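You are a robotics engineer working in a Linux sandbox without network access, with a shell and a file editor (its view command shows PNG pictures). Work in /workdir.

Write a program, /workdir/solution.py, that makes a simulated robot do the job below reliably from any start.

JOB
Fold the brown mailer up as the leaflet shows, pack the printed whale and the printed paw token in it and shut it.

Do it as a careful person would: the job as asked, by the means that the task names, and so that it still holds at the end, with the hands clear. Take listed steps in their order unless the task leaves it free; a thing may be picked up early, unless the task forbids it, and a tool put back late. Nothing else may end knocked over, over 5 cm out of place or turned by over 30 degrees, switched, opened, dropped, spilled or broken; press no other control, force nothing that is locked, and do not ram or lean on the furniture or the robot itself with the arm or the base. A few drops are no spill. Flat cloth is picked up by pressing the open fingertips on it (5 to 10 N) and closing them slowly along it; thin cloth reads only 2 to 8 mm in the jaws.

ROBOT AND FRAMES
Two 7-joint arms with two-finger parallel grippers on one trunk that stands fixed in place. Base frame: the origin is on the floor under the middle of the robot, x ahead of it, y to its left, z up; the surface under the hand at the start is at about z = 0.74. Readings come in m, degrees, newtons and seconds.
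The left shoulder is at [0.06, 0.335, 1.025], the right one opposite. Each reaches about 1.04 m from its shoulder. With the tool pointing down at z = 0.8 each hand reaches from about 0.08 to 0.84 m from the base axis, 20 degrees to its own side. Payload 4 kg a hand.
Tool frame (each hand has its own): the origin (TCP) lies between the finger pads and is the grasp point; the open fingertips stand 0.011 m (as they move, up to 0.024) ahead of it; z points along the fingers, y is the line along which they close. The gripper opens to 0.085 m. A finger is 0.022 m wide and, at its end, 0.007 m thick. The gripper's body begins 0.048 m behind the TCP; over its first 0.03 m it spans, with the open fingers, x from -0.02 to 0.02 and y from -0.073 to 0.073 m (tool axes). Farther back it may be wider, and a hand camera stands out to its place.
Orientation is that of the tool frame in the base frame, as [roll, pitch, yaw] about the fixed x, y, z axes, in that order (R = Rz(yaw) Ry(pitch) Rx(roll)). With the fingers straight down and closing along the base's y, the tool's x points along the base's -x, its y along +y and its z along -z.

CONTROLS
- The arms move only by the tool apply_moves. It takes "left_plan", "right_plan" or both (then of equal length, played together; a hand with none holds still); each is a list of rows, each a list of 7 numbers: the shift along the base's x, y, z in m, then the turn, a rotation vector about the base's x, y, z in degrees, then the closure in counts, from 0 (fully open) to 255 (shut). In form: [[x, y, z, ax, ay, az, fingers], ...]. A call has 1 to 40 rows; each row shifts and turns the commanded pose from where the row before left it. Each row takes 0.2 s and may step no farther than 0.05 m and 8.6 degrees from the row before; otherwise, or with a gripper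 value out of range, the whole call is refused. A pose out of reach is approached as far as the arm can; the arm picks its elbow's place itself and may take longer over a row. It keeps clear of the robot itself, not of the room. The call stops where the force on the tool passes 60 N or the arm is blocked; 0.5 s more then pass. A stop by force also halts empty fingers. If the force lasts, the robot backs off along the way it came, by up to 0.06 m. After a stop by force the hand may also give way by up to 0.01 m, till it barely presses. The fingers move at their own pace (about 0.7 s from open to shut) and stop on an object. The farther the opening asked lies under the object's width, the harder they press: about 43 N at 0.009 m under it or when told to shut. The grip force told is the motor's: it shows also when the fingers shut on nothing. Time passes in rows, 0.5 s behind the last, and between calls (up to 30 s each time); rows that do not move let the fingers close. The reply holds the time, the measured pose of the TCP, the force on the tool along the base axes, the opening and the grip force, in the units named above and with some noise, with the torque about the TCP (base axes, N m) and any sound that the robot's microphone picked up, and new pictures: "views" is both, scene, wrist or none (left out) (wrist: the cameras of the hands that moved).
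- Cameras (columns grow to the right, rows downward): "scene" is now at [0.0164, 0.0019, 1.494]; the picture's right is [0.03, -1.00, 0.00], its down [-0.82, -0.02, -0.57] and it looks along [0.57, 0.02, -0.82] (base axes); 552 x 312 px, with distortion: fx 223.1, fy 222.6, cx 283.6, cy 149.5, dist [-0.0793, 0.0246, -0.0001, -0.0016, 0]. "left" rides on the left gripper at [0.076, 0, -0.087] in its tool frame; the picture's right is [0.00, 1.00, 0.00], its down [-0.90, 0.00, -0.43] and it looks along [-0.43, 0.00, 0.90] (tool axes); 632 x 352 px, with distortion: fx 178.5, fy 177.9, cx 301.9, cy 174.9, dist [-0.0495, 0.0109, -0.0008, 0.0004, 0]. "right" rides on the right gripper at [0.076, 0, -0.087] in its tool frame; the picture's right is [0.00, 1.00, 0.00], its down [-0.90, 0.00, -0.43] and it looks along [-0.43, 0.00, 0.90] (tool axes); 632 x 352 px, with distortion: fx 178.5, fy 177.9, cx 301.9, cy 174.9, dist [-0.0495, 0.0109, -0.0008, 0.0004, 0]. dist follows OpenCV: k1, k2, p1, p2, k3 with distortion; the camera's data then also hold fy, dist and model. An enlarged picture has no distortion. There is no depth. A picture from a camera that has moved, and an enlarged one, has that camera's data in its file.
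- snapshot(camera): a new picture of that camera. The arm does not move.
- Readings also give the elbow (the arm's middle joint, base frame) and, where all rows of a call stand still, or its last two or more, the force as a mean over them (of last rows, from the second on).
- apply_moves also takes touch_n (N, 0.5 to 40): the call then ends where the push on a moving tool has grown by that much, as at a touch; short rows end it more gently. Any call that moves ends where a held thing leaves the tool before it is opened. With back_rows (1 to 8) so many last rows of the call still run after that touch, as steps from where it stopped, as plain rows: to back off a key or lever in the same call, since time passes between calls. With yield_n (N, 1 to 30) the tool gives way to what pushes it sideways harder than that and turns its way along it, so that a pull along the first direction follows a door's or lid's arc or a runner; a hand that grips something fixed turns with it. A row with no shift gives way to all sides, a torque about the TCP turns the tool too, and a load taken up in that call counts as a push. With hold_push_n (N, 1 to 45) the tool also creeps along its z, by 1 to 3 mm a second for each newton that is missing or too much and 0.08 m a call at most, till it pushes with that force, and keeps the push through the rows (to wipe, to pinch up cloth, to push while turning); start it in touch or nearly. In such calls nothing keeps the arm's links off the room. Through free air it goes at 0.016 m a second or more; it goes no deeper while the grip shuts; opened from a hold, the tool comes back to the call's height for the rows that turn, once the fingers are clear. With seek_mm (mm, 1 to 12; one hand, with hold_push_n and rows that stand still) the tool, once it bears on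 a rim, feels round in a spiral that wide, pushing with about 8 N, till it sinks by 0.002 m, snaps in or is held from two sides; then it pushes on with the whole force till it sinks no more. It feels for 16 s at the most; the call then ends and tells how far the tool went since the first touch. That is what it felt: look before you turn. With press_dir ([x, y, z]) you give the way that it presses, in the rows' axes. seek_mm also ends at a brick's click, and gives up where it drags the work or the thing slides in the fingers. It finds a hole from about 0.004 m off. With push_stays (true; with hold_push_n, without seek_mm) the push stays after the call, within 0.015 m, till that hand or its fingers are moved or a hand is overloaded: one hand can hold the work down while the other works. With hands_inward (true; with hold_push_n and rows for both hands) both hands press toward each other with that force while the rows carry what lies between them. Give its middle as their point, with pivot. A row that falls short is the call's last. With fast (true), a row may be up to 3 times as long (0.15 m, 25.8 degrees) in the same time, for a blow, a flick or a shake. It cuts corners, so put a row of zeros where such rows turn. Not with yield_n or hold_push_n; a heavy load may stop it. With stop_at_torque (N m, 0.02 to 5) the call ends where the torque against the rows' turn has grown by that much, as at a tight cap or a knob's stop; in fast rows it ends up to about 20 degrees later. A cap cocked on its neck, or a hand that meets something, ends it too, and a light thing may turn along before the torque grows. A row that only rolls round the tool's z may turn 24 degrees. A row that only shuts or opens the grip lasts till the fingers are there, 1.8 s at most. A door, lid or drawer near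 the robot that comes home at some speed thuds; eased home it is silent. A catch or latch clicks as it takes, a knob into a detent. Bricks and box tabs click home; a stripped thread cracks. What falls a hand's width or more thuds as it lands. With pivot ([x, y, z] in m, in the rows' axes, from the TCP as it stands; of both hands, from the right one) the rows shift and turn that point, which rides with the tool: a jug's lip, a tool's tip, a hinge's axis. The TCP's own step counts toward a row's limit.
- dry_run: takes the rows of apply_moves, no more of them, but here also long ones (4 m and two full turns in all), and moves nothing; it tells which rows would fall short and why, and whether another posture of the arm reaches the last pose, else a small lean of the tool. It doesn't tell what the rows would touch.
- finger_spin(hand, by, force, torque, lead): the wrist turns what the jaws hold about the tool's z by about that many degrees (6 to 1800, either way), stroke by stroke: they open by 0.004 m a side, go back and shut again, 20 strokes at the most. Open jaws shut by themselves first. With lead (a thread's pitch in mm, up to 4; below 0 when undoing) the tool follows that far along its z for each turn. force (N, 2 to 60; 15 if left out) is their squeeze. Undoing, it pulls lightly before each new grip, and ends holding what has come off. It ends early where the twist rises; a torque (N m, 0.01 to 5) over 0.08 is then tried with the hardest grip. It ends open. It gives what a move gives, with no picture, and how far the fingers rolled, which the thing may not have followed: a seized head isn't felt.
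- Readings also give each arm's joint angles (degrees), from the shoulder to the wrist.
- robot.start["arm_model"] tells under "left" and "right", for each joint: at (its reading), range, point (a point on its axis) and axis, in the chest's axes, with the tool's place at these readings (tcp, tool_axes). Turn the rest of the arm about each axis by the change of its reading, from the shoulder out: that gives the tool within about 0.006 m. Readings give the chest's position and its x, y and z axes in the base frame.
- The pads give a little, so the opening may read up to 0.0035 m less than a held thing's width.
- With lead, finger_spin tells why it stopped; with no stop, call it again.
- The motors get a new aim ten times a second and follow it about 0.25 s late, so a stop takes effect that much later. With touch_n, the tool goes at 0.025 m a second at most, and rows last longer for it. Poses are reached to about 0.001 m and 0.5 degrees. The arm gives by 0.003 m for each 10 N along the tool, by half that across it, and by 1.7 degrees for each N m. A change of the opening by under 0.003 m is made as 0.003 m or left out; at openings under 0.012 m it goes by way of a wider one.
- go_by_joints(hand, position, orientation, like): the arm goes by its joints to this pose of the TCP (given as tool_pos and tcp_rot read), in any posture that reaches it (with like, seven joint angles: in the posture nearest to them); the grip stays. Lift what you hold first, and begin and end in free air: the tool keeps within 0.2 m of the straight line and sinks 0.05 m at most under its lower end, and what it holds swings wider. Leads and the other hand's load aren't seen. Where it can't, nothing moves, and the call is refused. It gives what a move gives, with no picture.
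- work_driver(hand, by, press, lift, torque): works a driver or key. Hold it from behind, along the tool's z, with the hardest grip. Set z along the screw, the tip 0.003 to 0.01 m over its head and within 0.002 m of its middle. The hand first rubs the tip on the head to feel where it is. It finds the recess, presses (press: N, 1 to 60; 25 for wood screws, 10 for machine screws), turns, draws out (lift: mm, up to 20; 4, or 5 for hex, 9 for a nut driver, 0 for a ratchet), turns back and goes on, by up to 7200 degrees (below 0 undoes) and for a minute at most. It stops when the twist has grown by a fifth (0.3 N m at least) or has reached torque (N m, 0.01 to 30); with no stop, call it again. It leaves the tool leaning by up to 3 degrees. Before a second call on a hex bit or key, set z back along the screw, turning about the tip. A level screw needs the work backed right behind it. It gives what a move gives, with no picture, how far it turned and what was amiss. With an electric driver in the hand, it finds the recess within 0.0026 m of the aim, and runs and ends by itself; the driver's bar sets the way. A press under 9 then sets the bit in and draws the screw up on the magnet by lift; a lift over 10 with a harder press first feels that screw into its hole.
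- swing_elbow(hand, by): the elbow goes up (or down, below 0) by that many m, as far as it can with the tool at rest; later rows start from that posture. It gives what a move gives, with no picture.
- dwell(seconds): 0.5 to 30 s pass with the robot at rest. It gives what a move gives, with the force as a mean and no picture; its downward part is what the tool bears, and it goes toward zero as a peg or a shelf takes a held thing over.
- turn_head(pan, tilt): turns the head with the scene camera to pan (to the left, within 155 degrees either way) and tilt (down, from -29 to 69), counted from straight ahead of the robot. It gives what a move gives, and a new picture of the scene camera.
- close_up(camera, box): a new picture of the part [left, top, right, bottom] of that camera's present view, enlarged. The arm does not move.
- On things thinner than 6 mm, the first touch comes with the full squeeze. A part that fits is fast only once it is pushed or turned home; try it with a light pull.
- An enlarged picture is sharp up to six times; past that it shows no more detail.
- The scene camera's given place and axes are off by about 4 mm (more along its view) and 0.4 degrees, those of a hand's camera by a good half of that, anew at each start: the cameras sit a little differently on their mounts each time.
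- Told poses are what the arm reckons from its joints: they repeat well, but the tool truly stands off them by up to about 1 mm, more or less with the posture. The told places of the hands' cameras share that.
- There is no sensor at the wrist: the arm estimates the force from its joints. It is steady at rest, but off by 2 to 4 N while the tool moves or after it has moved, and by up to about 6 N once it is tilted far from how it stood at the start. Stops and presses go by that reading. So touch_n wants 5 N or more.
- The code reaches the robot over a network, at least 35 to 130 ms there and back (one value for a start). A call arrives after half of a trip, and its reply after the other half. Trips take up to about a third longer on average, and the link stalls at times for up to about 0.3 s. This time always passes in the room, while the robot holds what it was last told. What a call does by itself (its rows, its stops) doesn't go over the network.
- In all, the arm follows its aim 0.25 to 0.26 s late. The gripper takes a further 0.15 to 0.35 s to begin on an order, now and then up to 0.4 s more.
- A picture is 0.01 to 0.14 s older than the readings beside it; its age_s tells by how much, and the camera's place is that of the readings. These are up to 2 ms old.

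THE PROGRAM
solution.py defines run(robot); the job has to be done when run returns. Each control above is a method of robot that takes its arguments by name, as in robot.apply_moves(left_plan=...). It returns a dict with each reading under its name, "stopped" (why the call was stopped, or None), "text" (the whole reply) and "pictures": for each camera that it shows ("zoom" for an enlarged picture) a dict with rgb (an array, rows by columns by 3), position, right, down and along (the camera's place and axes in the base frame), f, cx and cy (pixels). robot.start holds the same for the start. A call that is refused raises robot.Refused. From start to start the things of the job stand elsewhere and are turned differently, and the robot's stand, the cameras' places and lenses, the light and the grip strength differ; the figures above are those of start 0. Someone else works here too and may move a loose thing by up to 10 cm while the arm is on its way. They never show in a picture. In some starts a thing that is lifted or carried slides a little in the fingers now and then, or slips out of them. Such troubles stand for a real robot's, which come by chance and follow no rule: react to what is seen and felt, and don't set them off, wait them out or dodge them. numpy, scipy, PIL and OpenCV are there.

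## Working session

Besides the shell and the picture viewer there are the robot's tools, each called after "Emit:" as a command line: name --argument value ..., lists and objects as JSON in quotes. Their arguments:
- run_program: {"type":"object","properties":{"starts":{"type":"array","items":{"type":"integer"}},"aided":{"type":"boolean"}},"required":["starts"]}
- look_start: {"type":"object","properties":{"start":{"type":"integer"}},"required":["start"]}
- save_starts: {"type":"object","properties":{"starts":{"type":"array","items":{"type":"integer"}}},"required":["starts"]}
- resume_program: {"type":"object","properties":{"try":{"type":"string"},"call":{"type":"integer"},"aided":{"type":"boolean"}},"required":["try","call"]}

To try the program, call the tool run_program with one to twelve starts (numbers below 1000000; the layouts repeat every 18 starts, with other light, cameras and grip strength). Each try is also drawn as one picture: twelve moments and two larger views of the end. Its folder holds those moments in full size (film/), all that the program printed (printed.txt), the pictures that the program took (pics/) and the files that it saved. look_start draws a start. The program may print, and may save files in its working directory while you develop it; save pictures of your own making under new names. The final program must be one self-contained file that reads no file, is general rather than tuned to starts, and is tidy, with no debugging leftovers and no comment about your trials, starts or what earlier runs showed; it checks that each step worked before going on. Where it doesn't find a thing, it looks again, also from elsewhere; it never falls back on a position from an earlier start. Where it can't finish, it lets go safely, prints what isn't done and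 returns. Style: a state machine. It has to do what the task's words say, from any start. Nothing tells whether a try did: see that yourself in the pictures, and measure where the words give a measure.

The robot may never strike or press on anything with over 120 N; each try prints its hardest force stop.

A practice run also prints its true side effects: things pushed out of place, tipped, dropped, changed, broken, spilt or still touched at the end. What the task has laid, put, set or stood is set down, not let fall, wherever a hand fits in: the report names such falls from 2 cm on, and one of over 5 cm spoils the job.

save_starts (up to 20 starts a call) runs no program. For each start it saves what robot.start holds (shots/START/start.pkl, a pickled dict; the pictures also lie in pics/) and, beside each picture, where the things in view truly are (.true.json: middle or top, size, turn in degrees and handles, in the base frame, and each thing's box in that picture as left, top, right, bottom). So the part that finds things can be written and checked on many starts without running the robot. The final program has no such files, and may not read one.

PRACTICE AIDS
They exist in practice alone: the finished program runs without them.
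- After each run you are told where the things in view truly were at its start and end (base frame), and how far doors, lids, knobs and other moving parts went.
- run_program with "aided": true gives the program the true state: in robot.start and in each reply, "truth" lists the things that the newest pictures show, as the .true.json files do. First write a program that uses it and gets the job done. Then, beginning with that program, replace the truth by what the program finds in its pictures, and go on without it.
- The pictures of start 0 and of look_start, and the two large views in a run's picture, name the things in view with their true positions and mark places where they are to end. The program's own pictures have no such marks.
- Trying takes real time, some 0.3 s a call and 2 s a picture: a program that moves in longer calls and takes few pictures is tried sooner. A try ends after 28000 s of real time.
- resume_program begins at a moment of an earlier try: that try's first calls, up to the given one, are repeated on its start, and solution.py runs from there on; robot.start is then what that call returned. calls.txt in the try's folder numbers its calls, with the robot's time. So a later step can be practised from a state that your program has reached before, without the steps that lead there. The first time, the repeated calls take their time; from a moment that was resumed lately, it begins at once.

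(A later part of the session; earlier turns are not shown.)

Emit:
run_program --starts '[100,101,102,103,104,105,106,107,108,109]'

```text
start 100: the program ran to its end; ended at 739 s after 335 calls; force stops 0; side effects: none; picture: runs/065_start100/film.png
truly, at the start (base frame, m): brown mailer middle [0.539, -0.069, 0.741], turned -72.0 degrees; printed whale middle [0.562, 0.279, 0.748], turned 42.0 degrees; brown mailer inside top [0.543, -0.068, 0.743], turned -72.0 degrees; printed paw token middle [0.58, -0.389, 0.748], turned -109.0 degrees; brown mailer left inner wall middle [0.483, 0.1, 0.741], turned to -0.0 degrees (shut 90.0, open 0.0); brown mailer left wall top middle [0.493, 0.069, 0.741], turned to -0.0 degrees (shut 90.0, open 0.0); brown mailer left outer wall middle [0.503, 0.038, 0.741], turned to -0.0 degrees (shut 90.0, open 0.0); brown mailer left back ear middle [0.58, 0.051, 0.741], turned to 0.0 degrees (shut 90.0, open 0.0); brown mailer right front ear middle [0.498, -0.19, 0.741], turned to -0.0 degrees (shut 90.0, open 0.0); brown mailer left lid wing middle [0.657, 0.068, 0.741], turned to 0.0 degrees (shut 90.0, open 0.0); brown mailer left front ear middle [0.434, 0.003, 0.741], turned to -0.0 degrees (shut 90.0, open 0.0); brown mailer right inner wall middle [0.595, -0.238, 0.741], turned to -0.0 degrees (shut 90.0, open 0.0); brown mailer right wall top middle [0.585, -0.208, 0.741], turned to -0.0 degrees (shut 90.0, open 0.0); brown mailer right outer wall middle [0.574, -0.176, 0.741], turned to -0.0 degrees (shut 90.0, open 0.0); brown mailer front wall middle [0.465, -0.094, 0.741], turned to 0.0 degrees (shut 90.0, open 0.0); brown mailer back wall middle [0.614, -0.044, 0.741], turned to -0.0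 degrees (shut 90.0, open 0.0)
truly, at the end (base frame, m): brown mailer middle [0.475, -0.022, 0.741], turned -90.0 degrees; printed whale middle [0.479, 0.012, 0.751], turned 8.0 degrees; brown mailer inside top [0.479, -0.022, 0.743], turned -90.0 degrees; printed paw token middle [0.469, -0.053, 0.751], turned -114.0 degrees; brown mailer left wall top middle [0.475, 0.059, 0.8], turned to 93.9 degrees (shut 90.0, open 0.0); brown mailer right wall top middle [0.475, -0.102, 0.8], turned to 94.1 degrees (shut 90.0, open 0.0); brown mailer left outer wall middle [0.475, 0.062, 0.771], turned to 89.6 degrees (shut 90.0, open 0.0); brown mailer right outer wall middle [0.475, -0.105, 0.771], turned to 89.5 degrees (shut 90.0, open 0.0); brown mailer left inner wall middle [0.475, 0.055, 0.771], turned to 85.4 degrees (shut 90.0, open 0.0); brown mailer right inner wall middle [0.475, -0.098, 0.771], turned to 85.2 degrees (shut 90.0, open 0.0); brown mailer left lid wing middle [0.476, 0.049, 0.777], turned to 92.7 degrees (shut 90.0, open 0.0); shipping box middle [0.737, -0.447, 0.77], turned -38.0 degrees; brown mailer lid middle [0.475, -0.022, 0.798], turned to 91.5 degrees (shut 90.0, open 0.0); brown mailer tuck flap middle [0.428, -0.022, 0.77], turned to 88.1 degrees (shut 90.0, open 0.0); brown mailer back wall middle [0.523, -0.022, 0.771], turned to 91.1 degrees (shut 90.0, open 0.0); brown mailer front wall middle [0.425, -0.022, 0.771], turned to 89.3 degrees (shut 90.0, open 0.0)
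truly, parts that move: brown mailer left inner wall turns from 90 (shut) to 0 (open) degrees: -0 at the start, -0 to 109.3 on the way, 85.4 at the end; brown mailer left wall top turns from 90 (shut) to 0 (open) degrees: -0 at the start, -0 to 98.5 on the way, 93.9 at the end; brown mailer left outer wall turns from 90 (shut) to 0 (open) degrees: -0 at the start, -0 to 90.5 on the way, 89.6 at the end; brown mailer left back ear turns from 90 (shut) to 0 (open) degrees: 0 at the start, -27.8 to 157.2 on the way, 89.4 at the end; brown mailer right front ear turns from 90 (shut) to 0 (open) degrees: -0 at the start, -10.1 to 157.9 on the way, 89.4 at the end; brown mailer left lid wing turns from 90 (shut) to 0 (open) degrees: 0 at the start, 0 to 157.6 on the way, 92.7 at the end; brown mailer left front ear turns from 90 (shut) to 0 (open) degrees: -0 at the start, -10.1 to 159.2 on the way, 89.6 at the end; brown mailer right inner wall turns from 90 (shut) to 0 (open) degrees: -0 at the start, -0 to 108.2 on the way, 85.2 at the end
The mailer is folded, packed and shut.

start 101: the program ran to its end; ended at 753 s after 348 calls; force stops 0; side effects: none; picture: runs/065_start101/film.png
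truly, at the start (base frame, m): brown mailer middle [0.536, -0.016, 0.741], turned -64.0 degrees; printed whale middle [0.597, 0.285, 0.748], turned -165.0 degrees; brown mailer inside top [0.539, -0.014, 0.743], turned -64.0 degrees; printed paw token middle [0.594, -0.352, 0.748], turned -69.0 degrees; brown mailer left inner wall middle [0.457, 0.143, 0.741], turned to -0.0 degrees (shut 90.0, open 0.0); brown mailer left wall top middle [0.471, 0.115, 0.741], turned to -0.0 degrees (shut 90.0, open 0.0); brown mailer right front ear middle [0.512, -0.141, 0.741], turned to -0.0 degrees (shut 90.0, open 0.0); brown mailer left back ear middle [0.56, 0.109, 0.741], turned to 0.0 degrees (shut 90.0, open 0.0); brown mailer left outer wall middle [0.486, 0.085, 0.741], turned to -0.0 degrees (shut 90.0, open 0.0); brown mailer right inner wall middle [0.615, -0.175, 0.741], turned to -0.0 degrees (shut 90.0, open 0.0); brown mailer right wall top middle [0.601, -0.147, 0.741], turned to -0.0 degrees (shut 90.0, open 0.0); brown mailer left lid wing middle [0.634, 0.137, 0.741], turned to 0.0 degrees (shut 90.0, open 0.0); brown mailer right outer wall middle [0.586, -0.117, 0.741], turned to -0.0 degrees (shut 90.0, open 0.0); brown mailer left front ear middle [0.422, 0.04, 0.741], turned to -0.0 degrees (shut 90.0, open 0.0); brown mailer front wall middle [0.466, -0.051, 0.741], turned to 0.0 degrees (shut 90.0, open 0.0); brown mailer back wall middle [0.606, 0.019, 0.741], turned to -0.0 degrees (shut 90.0, open 0.0)
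truly, at the end (base frame, m): brown mailer middle [0.48, -0.03, 0.741], turned -90.0 degrees; printed whale middle [0.485, 0.005, 0.751], turned 5.0 degrees; brown mailer inside top [0.484, -0.03, 0.743], turned -90.0 degrees; printed paw token middle [0.474, -0.061, 0.751], turned -75.0 degrees; brown mailer right wall top middle [0.48, -0.11, 0.8], turned to 94.1 degrees (shut 90.0, open 0.0); brown mailer left wall top middle [0.481, 0.05, 0.8], turned to 93.9 degrees (shut 90.0, open 0.0); brown mailer right outer wall middle [0.48, -0.113, 0.771], turned to 89.5 degrees (shut 90.0, open 0.0); brown mailer left outer wall middle [0.481, 0.054, 0.771], turned to 89.5 degrees (shut 90.0, open 0.0); brown mailer right inner wall middle [0.48, -0.106, 0.771], turned to 85.2 degrees (shut 90.0, open 0.0); brown mailer left inner wall middle [0.481, 0.046, 0.771], turned to 85.4 degrees (shut 90.0, open 0.0); brown mailer left lid wing middle [0.482, 0.041, 0.777], turned to 92.1 degrees (shut 90.0, open 0.0); brown mailer lid middle [0.481, -0.03, 0.798], turned to 91.5 degrees (shut 90.0, open 0.0); brown mailer back wall middle [0.529, -0.03, 0.771], turned to 91.1 degrees (shut 90.0, open 0.0); brown mailer tuck flap middle [0.434, -0.03, 0.77], turned to 88.1 degrees (shut 90.0, open 0.0); brown mailer front wall middle [0.431, -0.03, 0.771], turned to 89.3 degrees (shut 90.0, open 0.0); shipping box middle [0.794, -0.453, 0.77], turned -145.0 degrees
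truly, parts that move: brown mailer left inner wall turns from 90 (shut) to 0 (open) degrees: -0 at the start, -0 to 109 on the way, 85.4 at the end; brown mailer left wall top turns from 90 (shut) to 0 (open) degrees: -0 at the start, -0 to 98.1 on the way, 93.9 at the end; brown mailer right front ear turns from 90 (shut) to 0 (open) degrees: -0 at the start, -16.4 to 157.4 on the way, 89.4 at the end; brown mailer left back ear turns from 90 (shut) to 0 (open) degrees: 0 at the start, -27.8 to 157.5 on the way, 89.4 at the end; brown mailer left outer wall turns from 90 (shut) to 0 (open) degrees: -0 at the start, -0 to 90.5 on the way, 89.5 at the end; brown mailer right inner wall turns from 90 (shut) to 0 (open) degrees: -0 at the start, -0 to 100.9 on the way, 85.2 at the end; brown mailer right wall top turns from 90 (shut) to 0 (open) degrees: -0 at the start, -0.4 to 98.1 on the way, 94.1 at the end; brown mailer left lid wing turns from 90 (shut) to 0 (open) degrees: 0 at the start, 0 to 156.6 on the way, 92.1 at the end
The mailer is folded, packed and shut.

start 102: the program ran to its end; ended at 750 s after 348 calls; force stops 0; side effects: none; picture: runs/065_start102/film.png
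truly, at the start (base frame, m): brown mailer middle [0.58, 0.017, 0.741], turned -78.0 degrees; printed whale middle [0.628, 0.318, 0.748], turned -8.0 degrees; brown mailer inside top [0.584, 0.018, 0.743], turned -78.0 degrees; printed paw token middle [0.656, -0.359, 0.748], turned -95.0 degrees; brown mailer right inner wall middle [0.618, -0.157, 0.741], turned to -0.0 degrees (shut 90.0, open 0.0); brown mailer right front ear middle [0.527, -0.098, 0.741], turned to -0.0 degrees (shut 90.0, open 0.0); brown mailer right wall top middle [0.611, -0.126, 0.741], turned to -0.0 degrees (shut 90.0, open 0.0); brown mailer right outer wall middle [0.604, -0.094, 0.741], turned to -0.0 degrees (shut 90.0, open 0.0); brown mailer left front ear middle [0.484, 0.099, 0.741], turned to -0.0 degrees (shut 90.0, open 0.0); brown mailer left inner wall middle [0.543, 0.191, 0.741], turned to -0.0 degrees (shut 90.0, open 0.0); brown mailer left wall top middle [0.549, 0.159, 0.741], turned to -0.0 degrees (shut 90.0, open 0.0); brown mailer left outer wall middle [0.556, 0.127, 0.741], turned to -0.0 degrees (shut 90.0, open 0.0); brown mailer right back ear middle [0.677, -0.066, 0.741], turned to 0.0 degrees (shut 90.0, open 0.0); brown mailer front wall middle [0.504, 0.0, 0.741], turned to 0.0 degrees (shut 90.0, open 0.0); brown mailer left back ear middle [0.634, 0.132, 0.741], turned to 0.0 degrees (shut 90.0, open 0.0); shipping box middle [0.813, -0.391, 0.77], turned -173.0 degrees
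truly, at the end (base frame, m): brown mailer middle [0.529, 0.004, 0.741], turned -90.0 degrees; printed whale middle [0.533, 0.038, 0.751], turned 8.0 degrees; brown mailer inside top [0.533, 0.004, 0.743], turned -90.0 degrees; printed paw token middle [0.524, -0.028, 0.751], turned -101.0 degrees; brown mailer right wall top middle [0.529, -0.076, 0.8], turned to 94.2 degrees (shut 90.0, open 0.0); brown mailer left wall top middle [0.53, 0.085, 0.8], turned to 94.0 degrees (shut 90.0, open 0.0); brown mailer right outer wall middle [0.529, -0.079, 0.771], turned to 89.6 degrees (shut 90.0, open 0.0); brown mailer left outer wall middle [0.53, 0.088, 0.771], turned to 89.5 degrees (shut 90.0, open 0.0); brown mailer right inner wall middle [0.529, -0.072, 0.771], turned to 85.1 degrees (shut 90.0, open 0.0); brown mailer left inner wall middle [0.53, 0.081, 0.771], turned to 85.3 degrees (shut 90.0, open 0.0); brown mailer left lid wing middle [0.531, 0.076, 0.777], turned to 92.5 degrees (shut 90.0, open 0.0); brown mailer right lid wing middle [0.531, -0.066, 0.777], turned to 94.1 degrees (shut 90.0, open 0.0); brown mailer lid middle [0.53, 0.004, 0.798], turned to 91.5 degrees (shut 90.0, open 0.0); shipping box middle [0.813, -0.391, 0.77], turned -173.0 degrees; brown mailer back wall middle [0.578, 0.004, 0.771], turned to 91.1 degrees (shut 90.0, open 0.0); brown mailer tuck flap middle [0.483, 0.005, 0.77], turned to 88.1 degrees (shut 90.0, open 0.0)
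truly, parts that move: brown mailer right inner wall turns from 90 (shut) to 0 (open) degrees: -0 at the start, -0 to 100.3 on the way, 85.1 at the end; brown mailer right front ear turns from 90 (shut) to 0 (open) degrees: -0 at the start, -7.1 to 157.9 on the way, 89.4 at the end; brown mailer right wall top turns from 90 (shut) to 0 (open) degrees: -0 at the start, -0.5 to 98.5 on the way, 94.2 at the end; brown mailer right outer wall turns from 90 (shut) to 0 (open) degrees: -0 at the start, -0 to 90.4 on the way, 89.6 at the end; brown mailer left front ear turns from 90 (shut) to 0 (open) degrees: -0 at the start, -7.1 to 160 on the way, 89.4 at the end; brown mailer left inner wall turns from 90 (shut) to 0 (open) degrees: -0 at the start, -0 to 100.5 on the way, 85.3 at the end; brown mailer left wall top turns from 90 (shut) to 0 (open) degrees: -0 at the start, -0 to 97.7 on the way, 94 at the end; brown mailer left outer wall turns from 90 (shut) to 0 (open) degrees: -0 at the start, -0 to 90.5 on the way, 89.5 at the end
The mailer is folded, packed and shut.

start 103: the program ran to its end; ended at 763 s after 443 calls; force stops 0; side effects: none; picture: runs/065_start103/film.png
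truly, at the start (base frame, m): brown mailer middle [0.482, -0.009, 0.741], turned -82.0 degrees; printed whale middle [0.564, 0.2, 0.748], turned 80.0 degrees; brown mailer inside top [0.486, -0.008, 0.743], turned -82.0 degrees; printed paw token middle [0.497, -0.409, 0.748], turned -71.0 degrees; brown mailer right inner wall middle [0.506, -0.185, 0.741], turned to -0.0 degrees (shut 90.0, open 0.0); brown mailer left back ear middle [0.544, 0.102, 0.741], turned to 0.0 degrees (shut 90.0, open 0.0); brown mailer left wall top middle [0.461, 0.136, 0.741], turned to -0.0 degrees (shut 90.0, open 0.0); brown mailer left inner wall middle [0.457, 0.168, 0.741], turned to -0.0 degrees (shut 90.0, open 0.0); brown mailer left outer wall middle [0.466, 0.103, 0.741], turned to -0.0 degrees (shut 90.0, open 0.0); brown mailer right wall top middle [0.502, -0.153, 0.741], turned to -0.0 degrees (shut 90.0, open 0.0); brown mailer left lid wing middle [0.622, 0.105, 0.741], turned to 0.0 degrees (shut 90.0, open 0.0); brown mailer right outer wall middle [0.497, -0.12, 0.741], turned to -0.0 degrees (shut 90.0, open 0.0); brown mailer left front ear middle [0.391, 0.081, 0.741], turned to -0.0 degrees (shut 90.0, open 0.0); brown mailer back wall middle [0.559, 0.002, 0.741], turned to -0.0 degrees (shut 90.0, open 0.0); brown mailer right back ear middle [0.572, -0.098, 0.741], turned to 0.0 degrees (shut 90.0, open 0.0); brown mailer right front ear middle [0.419, -0.119, 0.741], turned to -0.0 degrees (shut 90.0, open 0.0)
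truly, at the end (base frame, m): brown mailer middle [0.474, -0.062, 0.741], turned -87.0 degrees; printed whale middle [0.477, -0.027, 0.751], turned 5.0 degrees; brown mailer inside top [0.478, -0.062, 0.743], turned -87.0 degrees; printed paw token middle [0.493, -0.381, 0.763], turned 15.0 degrees; brown mailer left lid wing middle [0.519, 0.033, 0.848], turned to 0.2 degrees (shut 90.0, open 0.0); brown mailer right lid wing middle [0.528, -0.153, 0.848], turned to 0.1 degrees (shut 90.0, open 0.0); brown mailer right wall top middle [0.477, -0.142, 0.8], turned to 94.2 degrees (shut 90.0, open 0.0); brown mailer left wall top middle [0.47, 0.018, 0.8], turned to 94.1 degrees (shut 90.0, open 0.0); brown mailer right outer wall middle [0.478, -0.146, 0.771], turned to 89.5 degrees (shut 90.0, open 0.0); brown mailer left outer wall middle [0.47, 0.021, 0.771], turned to 89.5 degrees (shut 90.0, open 0.0); brown mailer right inner wall middle [0.477, -0.139, 0.771], turned to 85.1 degrees (shut 90.0, open 0.0); brown mailer left inner wall middle [0.47, 0.014, 0.771], turned to 85.2 degrees (shut 90.0, open 0.0); brown mailer tuck flap middle [0.523, -0.06, 0.921], turned to 1.0 degrees (shut 90.0, open 0.0); brown mailer lid middle [0.523, -0.06, 0.848], turned to 0.4 degrees (shut 90.0, open 0.0); brown mailer front wall middle [0.425, -0.065, 0.771], turned to 90.1 degrees (shut 90.0, open 0.0); brown mailer back wall middle [0.523, -0.06, 0.771], turned to 89.4 degrees (shut 90.0, open 0.0)
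truly, parts that move: brown mailer right inner wall turns from 90 (shut) to 0 (open) degrees: -0 at the start, -0 to 109.3 on the way, 85.1 at the end; brown mailer left back ear turns from 90 (shut) to 0 (open) degrees: 0 at the start, -27.8 to 157.3 on the way, 89.4 at the end; brown mailer left wall top turns from 90 (shut) to 0 (open) degrees: -0 at the start, -0 to 97.8 on the way, 94.1 at the end; brown mailer left inner wall turns from 90 (shut) to 0 (open) degrees: -0 at the start, -0 to 109.6 on the way, 85.2 at the end; brown mailer left outer wall turns from 90 (shut) to 0 (open) degrees: -0 at the start, -0 to 90.5 on the way, 89.5 at the end; brown mailer right wall top turns from 90 (shut) to 0 (open) degrees: -0 at the start, -0.4 to 98.9 on the way, 94.2 at the end; brown mailer left lid wing turns from 90 (shut) to 0 (open) degrees: 0 at the start, 0 to 0.2 on the way, 0.2 at the end; brown mailer right outer wall turns from 90 (shut) to 0 (open) degrees: -0 at the start, -0 to 90.5 on the way, 89.5 at the end
pack the token: the token is not under the hand
pack the token: the token is not under the hand
pack the token: the token is not under the hand
pack the token: the token is not under the hand
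pack the token: the token is not under the hand
pack the token: the token is not under the hand
pack the token: the token is not under the hand
pack the token: the token is not under the hand
pack the token: the token is not under the hand
Not done: pack the token; crease the tuck flap; fold the left wing in; fold the right wing in; shut the lid

start 104: the program ran to its end; ended at 750 s after 349 calls; force stops 0; side effects: none; picture: runs/065_start104/film.png
truly, at the start (base frame, m): brown mailer middle [0.497, -0.072, 0.741], turned -114.0 degrees; printed whale middle [0.507, 0.301, 0.748], turned -104.0 degrees; brown mailer inside top [0.501, -0.073, 0.743], turned -114.0 degrees; printed paw token middle [0.554, -0.334, 0.748], turned -74.0 degrees; brown mailer right back ear middle [0.526, -0.196, 0.741], turned to 0.0 degrees (shut 90.0, open 0.0); brown mailer right wall top middle [0.438, -0.205, 0.741], turned to -0.0 degrees (shut 90.0, open 0.0); brown mailer right outer wall middle [0.451, -0.175, 0.741], turned to -0.0 degrees (shut 90.0, open 0.0); brown mailer right inner wall middle [0.425, -0.234, 0.741], turned to -0.0 degrees (shut 90.0, open 0.0); brown mailer right lid wing middle [0.601, -0.22, 0.741], turned to 0.0 degrees (shut 90.0, open 0.0); brown mailer back wall middle [0.569, -0.104, 0.741], turned to -0.0 degrees (shut 90.0, open 0.0); brown mailer right front ear middle [0.386, -0.133, 0.741], turned to -0.0 degrees (shut 90.0, open 0.0); brown mailer left front ear middle [0.468, 0.052, 0.741], turned to -0.0 degrees (shut 90.0, open 0.0); brown mailer lid middle [0.639, -0.135, 0.741], turned to -0.0 degrees (shut 90.0, open 0.0); brown mailer left wall top middle [0.557, 0.061, 0.741], turned to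 -0.0 degrees (shut 90.0, open 0.0); brown mailer left inner wall middle [0.57, 0.091, 0.741], turned to -0.0 degrees (shut 90.0, open 0.0); brown mailer left outer wall middle [0.543, 0.031, 0.741], turned to -0.0 degrees (shut 90.0, open 0.0)
truly, at the end (base frame, m): brown mailer middle [0.478, -0.062, 0.741], turned -89.0 degrees; printed whale middle [0.483, -0.029, 0.751], turned 5.0 degrees; brown mailer inside top [0.482, -0.062, 0.743], turned -89.0 degrees; printed paw token middle [0.474, -0.094, 0.751], turned -80.0 degrees; brown mailer right wall top middle [0.48, -0.143, 0.8], turned to 94.3 degrees (shut 90.0, open 0.0); brown mailer left wall top middle [0.476, 0.018, 0.8], turned to 93.9 degrees (shut 90.0, open 0.0); brown mailer right outer wall middle [0.48, -0.146, 0.771], turned to 89.6 degrees (shut 90.0, open 0.0); brown mailer left outer wall middle [0.476, 0.021, 0.771], turned to 89.6 degrees (shut 90.0, open 0.0); brown mailer right inner wall middle [0.48, -0.139, 0.771], turned to 85.0 degrees (shut 90.0, open 0.0); brown mailer right lid wing middle [0.481, -0.132, 0.777], turned to 96.6 degrees (shut 90.0, open 0.0); brown mailer left inner wall middle [0.476, 0.014, 0.771], turned to 85.4 degrees (shut 90.0, open 0.0); brown mailer left lid wing middle [0.478, 0.008, 0.777], turned to 93.2 degrees (shut 90.0, open 0.0); shipping box middle [0.712, -0.378, 0.77], turned 121.0 degrees; brown mailer lid middle [0.478, -0.062, 0.798], turned to 91.4 degrees (shut 90.0, open 0.0); brown mailer tuck flap middle [0.432, -0.063, 0.77], turned to 88.1 degrees (shut 90.0, open 0.0); brown mailer front wall middle [0.429, -0.064, 0.771], turned to 89.3 degrees (shut 90.0, open 0.0)
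truly, parts that move: brown mailer right back ear turns from 90 (shut) to 0 (open) degrees: 0 at the start, -27.8 to 161.2 on the way, 89.4 at the end; brown mailer right wall top turns from 90 (shut) to 0 (open) degrees: -0 at the start, -0.4 to 98.3 on the way, 94.3 at the end; brown mailer right outer wall turns from 90 (shut) to 0 (open) degrees: -0 at the start, -0 to 90.5 on the way, 89.6 at the end; brown mailer right inner wall turns from 90 (shut) to 0 (open) degrees: -0 at the start, -0 to 101.4 on the way, 85 at the end; brown mailer right lid wing turns from 90 (shut) to 0 (open) degrees: 0 at the start, -0.6 to 164.8 on the way, 96.6 at the end; brown mailer back wall turns from 90 (shut) to 0 (open) degrees: -0 at the start, -0 to 147.7 on the way, 91.1 at the end; brown mailer right front ear turns from 90 (shut) to 0 (open) degrees: -0 at the start, -19.5 to 158.2 on the way, 89.4 at the end; brown mailer left front ear turns from 90 (shut) to 0 (open) degrees: -0 at the start, -19.5 to 160.7 on the way, 89.8 at the end
The mailer is folded, packed and shut.

start 105: the program ran to its end; ended at 721 s after 336 calls; force stops 0; side effects: none; picture: runs/065_start105/film.png
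truly, at the start (base frame, m): brown mailer middle [0.477, 0.007, 0.741], turned -83.0 degrees; printed whale middle [0.551, 0.233, 0.748], turned 109.0 degrees; brown mailer inside top [0.481, 0.007, 0.743], turned -83.0 degrees; printed paw token middle [0.493, -0.306, 0.748], turned -80.0 degrees; brown mailer left back ear middle [0.541, 0.117, 0.741], turned to 0.0 degrees (shut 90.0, open 0.0); brown mailer left wall top middle [0.46, 0.151, 0.741], turned to -0.0 degrees (shut 90.0, open 0.0); brown mailer left inner wall middle [0.456, 0.183, 0.741], turned to -0.0 degrees (shut 90.0, open 0.0); brown mailer left outer wall middle [0.464, 0.119, 0.741], turned to -0.0 degrees (shut 90.0, open 0.0); brown mailer left lid wing middle [0.62, 0.118, 0.741], turned to 0.0 degrees (shut 90.0, open 0.0); brown mailer left front ear middle [0.389, 0.098, 0.741], turned to -0.0 degrees (shut 90.0, open 0.0); brown mailer back wall middle [0.555, 0.016, 0.741], turned to -0.0 degrees (shut 90.0, open 0.0); brown mailer lid middle [0.632, 0.026, 0.741], turned to -0.0 degrees (shut 90.0, open 0.0); brown mailer right inner wall middle [0.499, -0.17, 0.741], turned to -0.0 degrees (shut 90.0, open 0.0); brown mailer front wall middle [0.4, -0.003, 0.741], turned to 0.0 degrees (shut 90.0, open 0.0); brown mailer right wall top middle [0.495, -0.138, 0.741], turned to -0.0 degrees (shut 90.0, open 0.0); brown mailer tuck flap middle [0.704, 0.035, 0.741], turned to -0.0 degrees (shut 90.0, open 0.0)
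truly, at the end (base frame, m): brown mailer middle [0.478, -0.006, 0.741], turned -91.0 degrees; printed whale middle [0.483, 0.029, 0.751], turned 6.0 degrees; brown mailer inside top [0.482, -0.006, 0.743], turned -91.0 degrees; printed paw token middle [0.473, -0.038, 0.751], turned -84.0 degrees; brown mailer right wall top middle [0.476, -0.086, 0.8], turned to 94.1 degrees (shut 90.0, open 0.0); brown mailer left wall top middle [0.48, 0.074, 0.8], turned to 93.9 degrees (shut 90.0, open 0.0); brown mailer right outer wall middle [0.476, -0.09, 0.771], turned to 89.5 degrees (shut 90.0, open 0.0); brown mailer left outer wall middle [0.48, 0.077, 0.771], turned to 89.5 degrees (shut 90.0, open 0.0); brown mailer right inner wall middle [0.476, -0.083, 0.771], turned to 85.2 degrees (shut 90.0, open 0.0); brown mailer right lid wing middle [0.478, -0.077, 0.777], turned to 94.2 degrees (shut 90.0, open 0.0); brown mailer left inner wall middle [0.48, 0.07, 0.771], turned to 85.4 degrees (shut 90.0, open 0.0); brown mailer left lid wing middle [0.481, 0.065, 0.777], turned to 92.9 degrees (shut 90.0, open 0.0); shipping box middle [0.689, -0.457, 0.77], turned 4.0 degrees; brown mailer lid middle [0.478, -0.006, 0.798], turned to 91.5 degrees (shut 90.0, open 0.0); brown mailer back wall middle [0.526, -0.007, 0.771], turned to 91.1 degrees (shut 90.0, open 0.0); brown mailer tuck flap middle [0.432, -0.005, 0.77], turned to 88.1 degrees (shut 90.0, open 0.0)
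truly, parts that move: brown mailer left back ear turns from 90 (shut) to 0 (open) degrees: 0 at the start, -27.8 to 157.6 on the way, 89.4 at the end; brown mailer left wall top turns from 90 (shut) to 0 (open) degrees: -0 at the start, -0 to 98.7 on the way, 93.9 at the end; brown mailer left inner wall turns from 90 (shut) to 0 (open) degrees: -0 at the start, -0 to 99.7 on the way, 85.4 at the end; brown mailer left outer wall turns from 90 (shut) to 0 (open) degrees: -0 at the start, -0 to 90.5 on the way, 89.5 at the end; brown mailer left lid wing turns from 90 (shut) to 0 (open) degrees: 0 at the start, 0 to 158.1 on the way, 92.9 at the end; brown mailer left front ear turns from 90 (shut) to 0 (open) degrees: -0 at the start, -12.9 to 157.5 on the way, 89.4 at the end; brown mailer back wall turns from 90 (shut) to 0 (open) degrees: -0 at the start, -0 to 148.1 on the way, 91.1 at the end; brown mailer lid turns from 90 (shut) to 0 (open) degrees: -0 at the start, -5.5 to 91.5 on the way, 91.5 at the end
The mailer is folded, packed and shut.

start 106: the program ran to its end; ended at 775 s after 348 calls; force stops 0; side effects: none; picture: runs/065_start106/film.png
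truly, at the start (base frame, m): brown mailer middle [0.476, 0.178, 0.741], turned -88.0 degrees; printed whale middle [0.562, 0.398, 0.748], turned -44.0 degrees; brown mailer inside top [0.48, 0.178, 0.743], turned -88.0 degrees; printed paw token middle [0.512, -0.196, 0.748], turned -78.0 degrees; brown mailer right front ear middle [0.402, 0.075, 0.741], turned to -0.0 degrees (shut 90.0, open 0.0); brown mailer right inner wall middle [0.482, 0.001, 0.741], turned to -0.0 degrees (shut 90.0, open 0.0); brown mailer right wall top middle [0.481, 0.033, 0.741], turned to -0.0 degrees (shut 90.0, open 0.0); brown mailer right outer wall middle [0.48, 0.065, 0.741], turned to -0.0 degrees (shut 90.0, open 0.0); brown mailer left inner wall middle [0.47, 0.356, 0.741], turned to -0.0 degrees (shut 90.0, open 0.0); brown mailer left wall top middle [0.471, 0.324, 0.741], turned to -0.0 degrees (shut 90.0, open 0.0); brown mailer front wall middle [0.398, 0.176, 0.741], turned to 0.0 degrees (shut 90.0, open 0.0); brown mailer right back ear middle [0.556, 0.08, 0.741], turned to 0.0 degrees (shut 90.0, open 0.0); brown mailer left outer wall middle [0.472, 0.291, 0.741], turned to -0.0 degrees (shut 90.0, open 0.0); brown mailer left front ear middle [0.395, 0.277, 0.741], turned to -0.0 degrees (shut 90.0, open 0.0); brown mailer left back ear middle [0.549, 0.282, 0.741], turned to 0.0 degrees (shut 90.0, open 0.0); brown mailer back wall middle [0.554, 0.181, 0.741], turned to -0.0 degrees (shut 90.0, open 0.0)
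truly, at the end (base frame, m): brown mailer middle [0.469, 0.099, 0.741], turned -90.0 degrees; printed whale middle [0.474, 0.134, 0.751], turned 4.0 degrees; brown mailer inside top [0.473, 0.099, 0.743], turned -90.0 degrees; printed paw token middle [0.465, 0.068, 0.751], turned -83.0 degrees; brown mailer right wall top middle [0.469, 0.019, 0.8], turned to 94.2 degrees (shut 90.0, open 0.0); brown mailer left wall top middle [0.47, 0.18, 0.8], turned to 94.1 degrees (shut 90.0, open 0.0); brown mailer right outer wall middle [0.469, 0.016, 0.771], turned to 89.5 degrees (shut 90.0, open 0.0); brown mailer left outer wall middle [0.47, 0.183, 0.771], turned to 89.6 degrees (shut 90.0, open 0.0); brown mailer right inner wall middle [0.469, 0.023, 0.771], turned to 85.1 degrees (shut 90.0, open 0.0); brown mailer left inner wall middle [0.47, 0.176, 0.771], turned to 85.2 degrees (shut 90.0, open 0.0); brown mailer right lid wing middle [0.47, 0.028, 0.777], turned to 90.8 degrees (shut 90.0, open 0.0); brown mailer left lid wing middle [0.471, 0.17, 0.777], turned to 92.8 degrees (shut 90.0, open 0.0); brown mailer lid middle [0.47, 0.099, 0.798], turned to 91.4 degrees (shut 90.0, open 0.0); shipping box middle [0.78, -0.194, 0.77], turned 43.0 degrees; brown mailer back wall middle [0.518, 0.099, 0.771], turned to 91.1 degrees (shut 90.0, open 0.0); brown mailer tuck flap middle [0.423, 0.1, 0.77], turned to 88.1 degrees (shut 90.0, open 0.0)
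truly, parts that move: brown mailer right front ear turns from 90 (shut) to 0 (open) degrees: -0 at the start, -4 to 158.1 on the way, 89.4 at the end; brown mailer right inner wall turns from 90 (shut) to 0 (open) degrees: -0 at the start, -0 to 100 on the way, 85.1 at the end; brown mailer right wall top turns from 90 (shut) to 0 (open) degrees: -0 at the start, -0.4 to 99 on the way, 94.2 at the end; brown mailer right outer wall turns from 90 (shut) to 0 (open) degrees: -0 at the start, -0 to 90.4 on the way, 89.5 at the end; brown mailer left inner wall turns from 90 (shut) to 0 (open) degrees: -0 at the start, -0 to 99.5 on the way, 85.2 at the end; brown mailer left wall top turns from 90 (shut) to 0 (open) degrees: -0 at the start, -0 to 97.8 on the way, 94.1 at the end; brown mailer front wall turns from 90 (shut) to 0 (open) degrees: 0 at the start, -2.4 to 136.6 on the way, 89.3 at the end; brown mailer right back ear turns from 90 (shut) to 0 (open) degrees: 0 at the start, -29.5 to 155.8 on the way, 89.4 at the end
The mailer is folded, packed and shut.

start 107: the program ran to its end; ended at 778 s after 350 calls; force stops 0; side effects: none; picture: runs/065_start107/film.png
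truly, at the start (base frame, m): brown mailer middle [0.535, -0.061, 0.741], turned -101.0 degrees; printed whale middle [0.593, 0.315, 0.748], turned 105.0 degrees; brown mailer inside top [0.539, -0.062, 0.743], turned -101.0 degrees; printed paw token middle [0.609, -0.333, 0.748], turned -95.0 degrees; brown mailer right inner wall middle [0.501, -0.236, 0.741], turned to -0.0 degrees (shut 90.0, open 0.0); brown mailer right wall top middle [0.507, -0.205, 0.741], turned to -0.0 degrees (shut 90.0, open 0.0); brown mailer left inner wall middle [0.57, 0.113, 0.741], turned to -0.0 degrees (shut 90.0, open 0.0); brown mailer right outer wall middle [0.514, -0.172, 0.741], turned to -0.0 degrees (shut 90.0, open 0.0); brown mailer left wall top middle [0.563, 0.082, 0.741], turned to -0.0 degrees (shut 90.0, open 0.0); brown mailer right front ear middle [0.44, -0.146, 0.741], turned to -0.0 degrees (shut 90.0, open 0.0); brown mailer left front ear middle [0.479, 0.053, 0.741], turned to -0.0 degrees (shut 90.0, open 0.0); brown mailer right back ear middle [0.591, -0.176, 0.741], turned to 0.0 degrees (shut 90.0, open 0.0); brown mailer left outer wall middle [0.557, 0.049, 0.741], turned to -0.0 degrees (shut 90.0, open 0.0); brown mailer right lid wing middle [0.67, -0.183, 0.741], turned to 0.0 degrees (shut 90.0, open 0.0); brown mailer front wall middle [0.459, -0.046, 0.741], turned to 0.0 degrees (shut 90.0, open 0.0); brown mailer left back ear middle [0.63, 0.023, 0.741], turned to 0.0 degrees (shut 90.0, open 0.0)
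truly, at the end (base frame, m): brown mailer middle [0.472, -0.015, 0.741], turned -90.0 degrees; printed whale middle [0.477, 0.019, 0.751], turned 3.0 degrees; brown mailer inside top [0.476, -0.015, 0.743], turned -90.0 degrees; printed paw token middle [0.466, -0.047, 0.751], turned -100.0 degrees; brown mailer left wall top middle [0.472, 0.066, 0.8], turned to 93.9 degrees (shut 90.0, open 0.0); brown mailer right wall top middle [0.472, -0.095, 0.8], turned to 94.1 degrees (shut 90.0, open 0.0); brown mailer left outer wall middle [0.472, 0.069, 0.771], turned to 89.5 degrees (shut 90.0, open 0.0); brown mailer right outer wall middle [0.472, -0.098, 0.771], turned to 89.5 degrees (shut 90.0, open 0.0); brown mailer left inner wall middle [0.472, 0.062, 0.771], turned to 85.4 degrees (shut 90.0, open 0.0); brown mailer right inner wall middle [0.472, -0.091, 0.771], turned to 85.2 degrees (shut 90.0, open 0.0); brown mailer left lid wing middle [0.473, 0.056, 0.777], turned to 94.4 degrees (shut 90.0, open 0.0); brown mailer lid middle [0.472, -0.015, 0.798], turned to 91.4 degrees (shut 90.0, open 0.0); brown mailer tuck flap middle [0.426, -0.015, 0.77], turned to 88.1 degrees (shut 90.0, open 0.0); brown mailer back wall middle [0.52, -0.015, 0.771], turned to 91.1 degrees (shut 90.0, open 0.0); brown mailer front wall middle [0.423, -0.015, 0.771], turned to 89.3 degrees (shut 90.0, open 0.0); shipping box middle [0.816, -0.412, 0.77], turned -74.0 degrees
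truly, parts that move: brown mailer right inner wall turns from 90 (shut) to 0 (open) degrees: -0 at the start, -0 to 100.9 on the way, 85.2 at the end; brown mailer right wall top turns from 90 (shut) to 0 (open) degrees: -0 at the start, -0.4 to 98.2 on the way, 94.1 at the end; brown mailer left inner wall turns from 90 (shut) to 0 (open) degrees: -0 at the start, -0 to 109.5 on the way, 85.4 at the end; brown mailer right outer wall turns from 90 (shut) to 0 (open) degrees: -0 at the start, -0 to 90.4 on the way, 89.5 at the end; brown mailer left wall top turns from 90 (shut) to 0 (open) degrees: -0 at the start, -0 to 98.3 on the way, 93.9 at the end; brown mailer right front ear turns from 90 (shut) to 0 (open) degrees: -0 at the start, -11.4 to 157.9 on the way, 89.4 at the end; brown mailer left front ear turns from 90 (shut) to 0 (open) degrees: -0 at the start, -11.4 to 158.6 on the way, 89.4 at the end; brown mailer right back ear turns from 90 (shut) to 0 (open) degrees: 0 at the start, -29.2 to 156.6 on the way, 89.4 at the end
The mailer is folded, packed and shut.

start 108: the program ran to its end; ended at 796 s after 365 calls; force stops 0; side effects: none; picture: runs/065_start108/film.png
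truly, at the start (base frame, m): brown mailer middle [0.54, -0.032, 0.741], turned -79.0 degrees; printed whale middle [0.546, 0.302, 0.748], turned 154.0 degrees; brown mailer inside top [0.544, -0.031, 0.743], turned -79.0 degrees; printed paw token middle [0.564, -0.351, 0.748], turned -108.0 degrees; brown mailer left inner wall middle [0.506, 0.142, 0.741], turned to -0.0 degrees (shut 90.0, open 0.0); brown mailer left wall top middle [0.512, 0.111, 0.741], turned to -0.0 degrees (shut 90.0, open 0.0); brown mailer left outer wall middle [0.519, 0.079, 0.741], turned to -0.0 degrees (shut 90.0, open 0.0); brown mailer left back ear middle [0.596, 0.082, 0.741], turned to 0.0 degrees (shut 90.0, open 0.0); brown mailer left front ear middle [0.445, 0.052, 0.741], turned to -0.0 degrees (shut 90.0, open 0.0); brown mailer right inner wall middle [0.575, -0.207, 0.741], turned to -0.0 degrees (shut 90.0, open 0.0); brown mailer right front ear middle [0.484, -0.146, 0.741], turned to -0.0 degrees (shut 90.0, open 0.0); brown mailer left lid wing middle [0.675, 0.089, 0.741], turned to 0.0 degrees (shut 90.0, open 0.0); brown mailer right wall top middle [0.569, -0.175, 0.741], turned to -0.0 degrees (shut 90.0, open 0.0); brown mailer right outer wall middle [0.562, -0.143, 0.741], turned to -0.0 degrees (shut 90.0, open 0.0); brown mailer back wall middle [0.618, -0.017, 0.741], turned to -0.0 degrees (shut 90.0, open 0.0); brown mailer front wall middle [0.464, -0.047, 0.741], turned to 0.0 degrees (shut 90.0, open 0.0)
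truly, at the end (base frame, m): brown mailer middle [0.472, -0.042, 0.741], turned -90.0 degrees; brown mailer inside top [0.476, -0.042, 0.743], turned -90.0 degrees; printed paw token middle [0.467, -0.072, 0.751], turned -113.0 degrees; brown mailer right wall top middle [0.473, -0.122, 0.8], turned to 94.0 degrees (shut 90.0, open 0.0); brown mailer left wall top middle [0.471, 0.038, 0.8], turned to 93.9 degrees (shut 90.0, open 0.0); shipping box middle [0.688, -0.338, 0.77], turned 87.0 degrees; brown mailer right outer wall middle [0.473, -0.125, 0.771], turned to 89.5 degrees (shut 90.0, open 0.0); brown mailer left outer wall middle [0.471, 0.042, 0.771], turned to 89.5 degrees (shut 90.0, open 0.0); brown mailer right inner wall middle [0.473, -0.118, 0.771], turned to 85.2 degrees (shut 90.0, open 0.0); brown mailer left inner wall middle [0.471, 0.034, 0.771], turned to 85.4 degrees (shut 90.0, open 0.0); brown mailer right lid wing middle [0.474, -0.112, 0.777], turned to 95.0 degrees (shut 90.0, open 0.0); brown mailer left lid wing middle [0.473, 0.029, 0.777], turned to 92.9 degrees (shut 90.0, open 0.0); brown mailer lid middle [0.472, -0.042, 0.798], turned to 91.4 degrees (shut 90.0, open 0.0); brown mailer tuck flap middle [0.426, -0.042, 0.77], turned to 88.1 degrees (shut 90.0, open 0.0); brown mailer front wall middle [0.423, -0.042, 0.771], turned to 89.3 degrees (shut 90.0, open 0.0); brown mailer back wall middle [0.52, -0.042, 0.771], turned to 91.1 degrees (shut 90.0, open 0.0)
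truly, parts that move: brown mailer left inner wall turns from 90 (shut) to 0 (open) degrees: -0 at the start, -0 to 100.9 on the way, 85.4 at the end; brown mailer left wall top turns from 90 (shut) to 0 (open) degrees: -0 at the start, -0 to 97.5 on the way, 93.9 at the end; brown mailer left outer wall turns from 90 (shut) to 0 (open) degrees: -0 at the start, -0 to 90.5 on the way, 89.5 at the end; brown mailer left back ear turns from 90 (shut) to 0 (open) degrees: 0 at the start, -25 to 157.3 on the way, 89.4 at the end; brown mailer left front ear turns from 90 (shut) to 0 (open) degrees: -0 at the start, -12.4 to 159.2 on the way, 89.4 at the end; brown mailer right inner wall turns from 90 (shut) to 0 (open) degrees: -0 at the start, -0 to 106 on the way, 85.2 at the end; brown mailer right front ear turns from 90 (shut) to 0 (open) degrees: -0 at the start, -12.4 to 159.4 on the way, 89.4 at the end; brown mailer left lid wing turns from 90 (shut) to 0 (open) degrees: 0 at the start, 0 to 157.8 on the way, 92.9 at the end
pack the whale: the thing slipped out of the left hand
pack the whale: the whale is not under the hand
The mailer is folded, packed and shut.

start 109: the program ran to its end; ended at 747 s after 346 calls; force stops 0; side effects: none; picture: runs/065_start109/film.png
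truly, at the start (base frame, m): brown mailer middle [0.539, -0.043, 0.741], turned -105.0 degrees; printed whale middle [0.609, 0.22, 0.748], turned -83.0 degrees; brown mailer inside top [0.543, -0.044, 0.743], turned -105.0 degrees; printed paw token middle [0.609, -0.398, 0.748], turned -61.0 degrees; brown mailer right inner wall middle [0.493, -0.215, 0.741], turned to -0.0 degrees (shut 90.0, open 0.0); brown mailer right wall top middle [0.501, -0.184, 0.741], turned to -0.0 degrees (shut 90.0, open 0.0); brown mailer right outer wall middle [0.51, -0.152, 0.741], turned to -0.0 degrees (shut 90.0, open 0.0); brown mailer left front ear middle [0.491, 0.075, 0.741], turned to -0.0 degrees (shut 90.0, open 0.0); brown mailer right front ear middle [0.438, -0.121, 0.741], turned to -0.0 degrees (shut 90.0, open 0.0); brown mailer right back ear middle [0.587, -0.161, 0.741], turned to 0.0 degrees (shut 90.0, open 0.0); brown mailer left outer wall middle [0.568, 0.066, 0.741], turned to -0.0 degrees (shut 90.0, open 0.0); brown mailer left wall top middle [0.577, 0.098, 0.741], turned to -0.0 degrees (shut 90.0, open 0.0); brown mailer front wall middle [0.463, -0.023, 0.741], turned to 0.0 degrees (shut 90.0, open 0.0); brown mailer left inner wall middle [0.585, 0.129, 0.741], turned to -0.0 degrees (shut 90.0, open 0.0); brown mailer right lid wing middle [0.665, -0.173, 0.741], turned to 0.0 degrees (shut 90.0, open 0.0); brown mailer left back ear middle [0.639, 0.035, 0.741], turned to 0.0 degrees (shut 90.0, open 0.0)
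truly, at the end (base frame, m): brown mailer middle [0.477, -0.054, 0.741], turned -90.0 degrees; printed whale middle [0.48, -0.018, 0.751], turned 6.0 degrees; brown mailer inside top [0.481, -0.054, 0.743], turned -90.0 degrees; printed paw token middle [0.471, -0.085, 0.751], turned -63.0 degrees; brown mailer right wall top middle [0.477, -0.134, 0.8], turned to 94.1 degrees (shut 90.0, open 0.0); brown mailer left wall top middle [0.476, 0.027, 0.8], turned to 93.9 degrees (shut 90.0, open 0.0); brown mailer right outer wall middle [0.477, -0.137, 0.771], turned to 89.5 degrees (shut 90.0, open 0.0); brown mailer left outer wall middle [0.476, 0.03, 0.771], turned to 89.5 degrees (shut 90.0, open 0.0); brown mailer right inner wall middle [0.477, -0.13, 0.771], turned to 85.2 degrees (shut 90.0, open 0.0); brown mailer left inner wall middle [0.476, 0.023, 0.771], turned to 85.4 degrees (shut 90.0, open 0.0); brown mailer left lid wing middle [0.478, 0.018, 0.777], turned to 92.2 degrees (shut 90.0, open 0.0); brown mailer right lid wing middle [0.478, -0.124, 0.777], turned to 94.8 degrees (shut 90.0, open 0.0); brown mailer lid middle [0.477, -0.054, 0.798], turned to 91.4 degrees (shut 90.0, open 0.0); brown mailer tuck flap middle [0.43, -0.054, 0.77], turned to 88.1 degrees (shut 90.0, open 0.0); brown mailer front wall middle [0.427, -0.054, 0.771], turned to 89.3 degrees (shut 90.0, open 0.0); brown mailer back wall middle [0.525, -0.053, 0.771], turned to 91.1 degrees (shut 90.0, open 0.0)
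truly, parts that move: brown mailer right inner wall turns from 90 (shut) to 0 (open) degrees: -0 at the start, -0 to 106.6 on the way, 85.2 at the end; brown mailer right wall top turns from 90 (shut) to 0 (open) degrees: -0 at the start, -0.4 to 98.2 on the way, 94.1 at the end; brown mailer right outer wall turns from 90 (shut) to 0 (open) degrees: -0 at the start, -0 to 90.4 on the way, 89.5 at the end; brown mailer left front ear turns from 90 (shut) to 0 (open) degrees: -0 at the start, -11.7 to 159.9 on the way, 89.4 at the end; brown mailer right front ear turns from 90 (shut) to 0 (open) degrees: -0 at the start, -11.7 to 158.9 on the way, 89.4 at the end; brown mailer right back ear turns from 90 (shut) to 0 (open) degrees: 0 at the start, -27.8 to 159 on the way, 89.4 at the end; brown mailer left outer wall turns from 90 (shut) to 0 (open) degrees: -0 at the start, -0 to 90.5 on the way, 89.5 at the end; brown mailer left wall top turns from 90 (shut) to 0 (open) degrees: -0 at the start, -0 to 97.9 on the way, 93.9 at the end
The mailer is folded, packed and shut.
```

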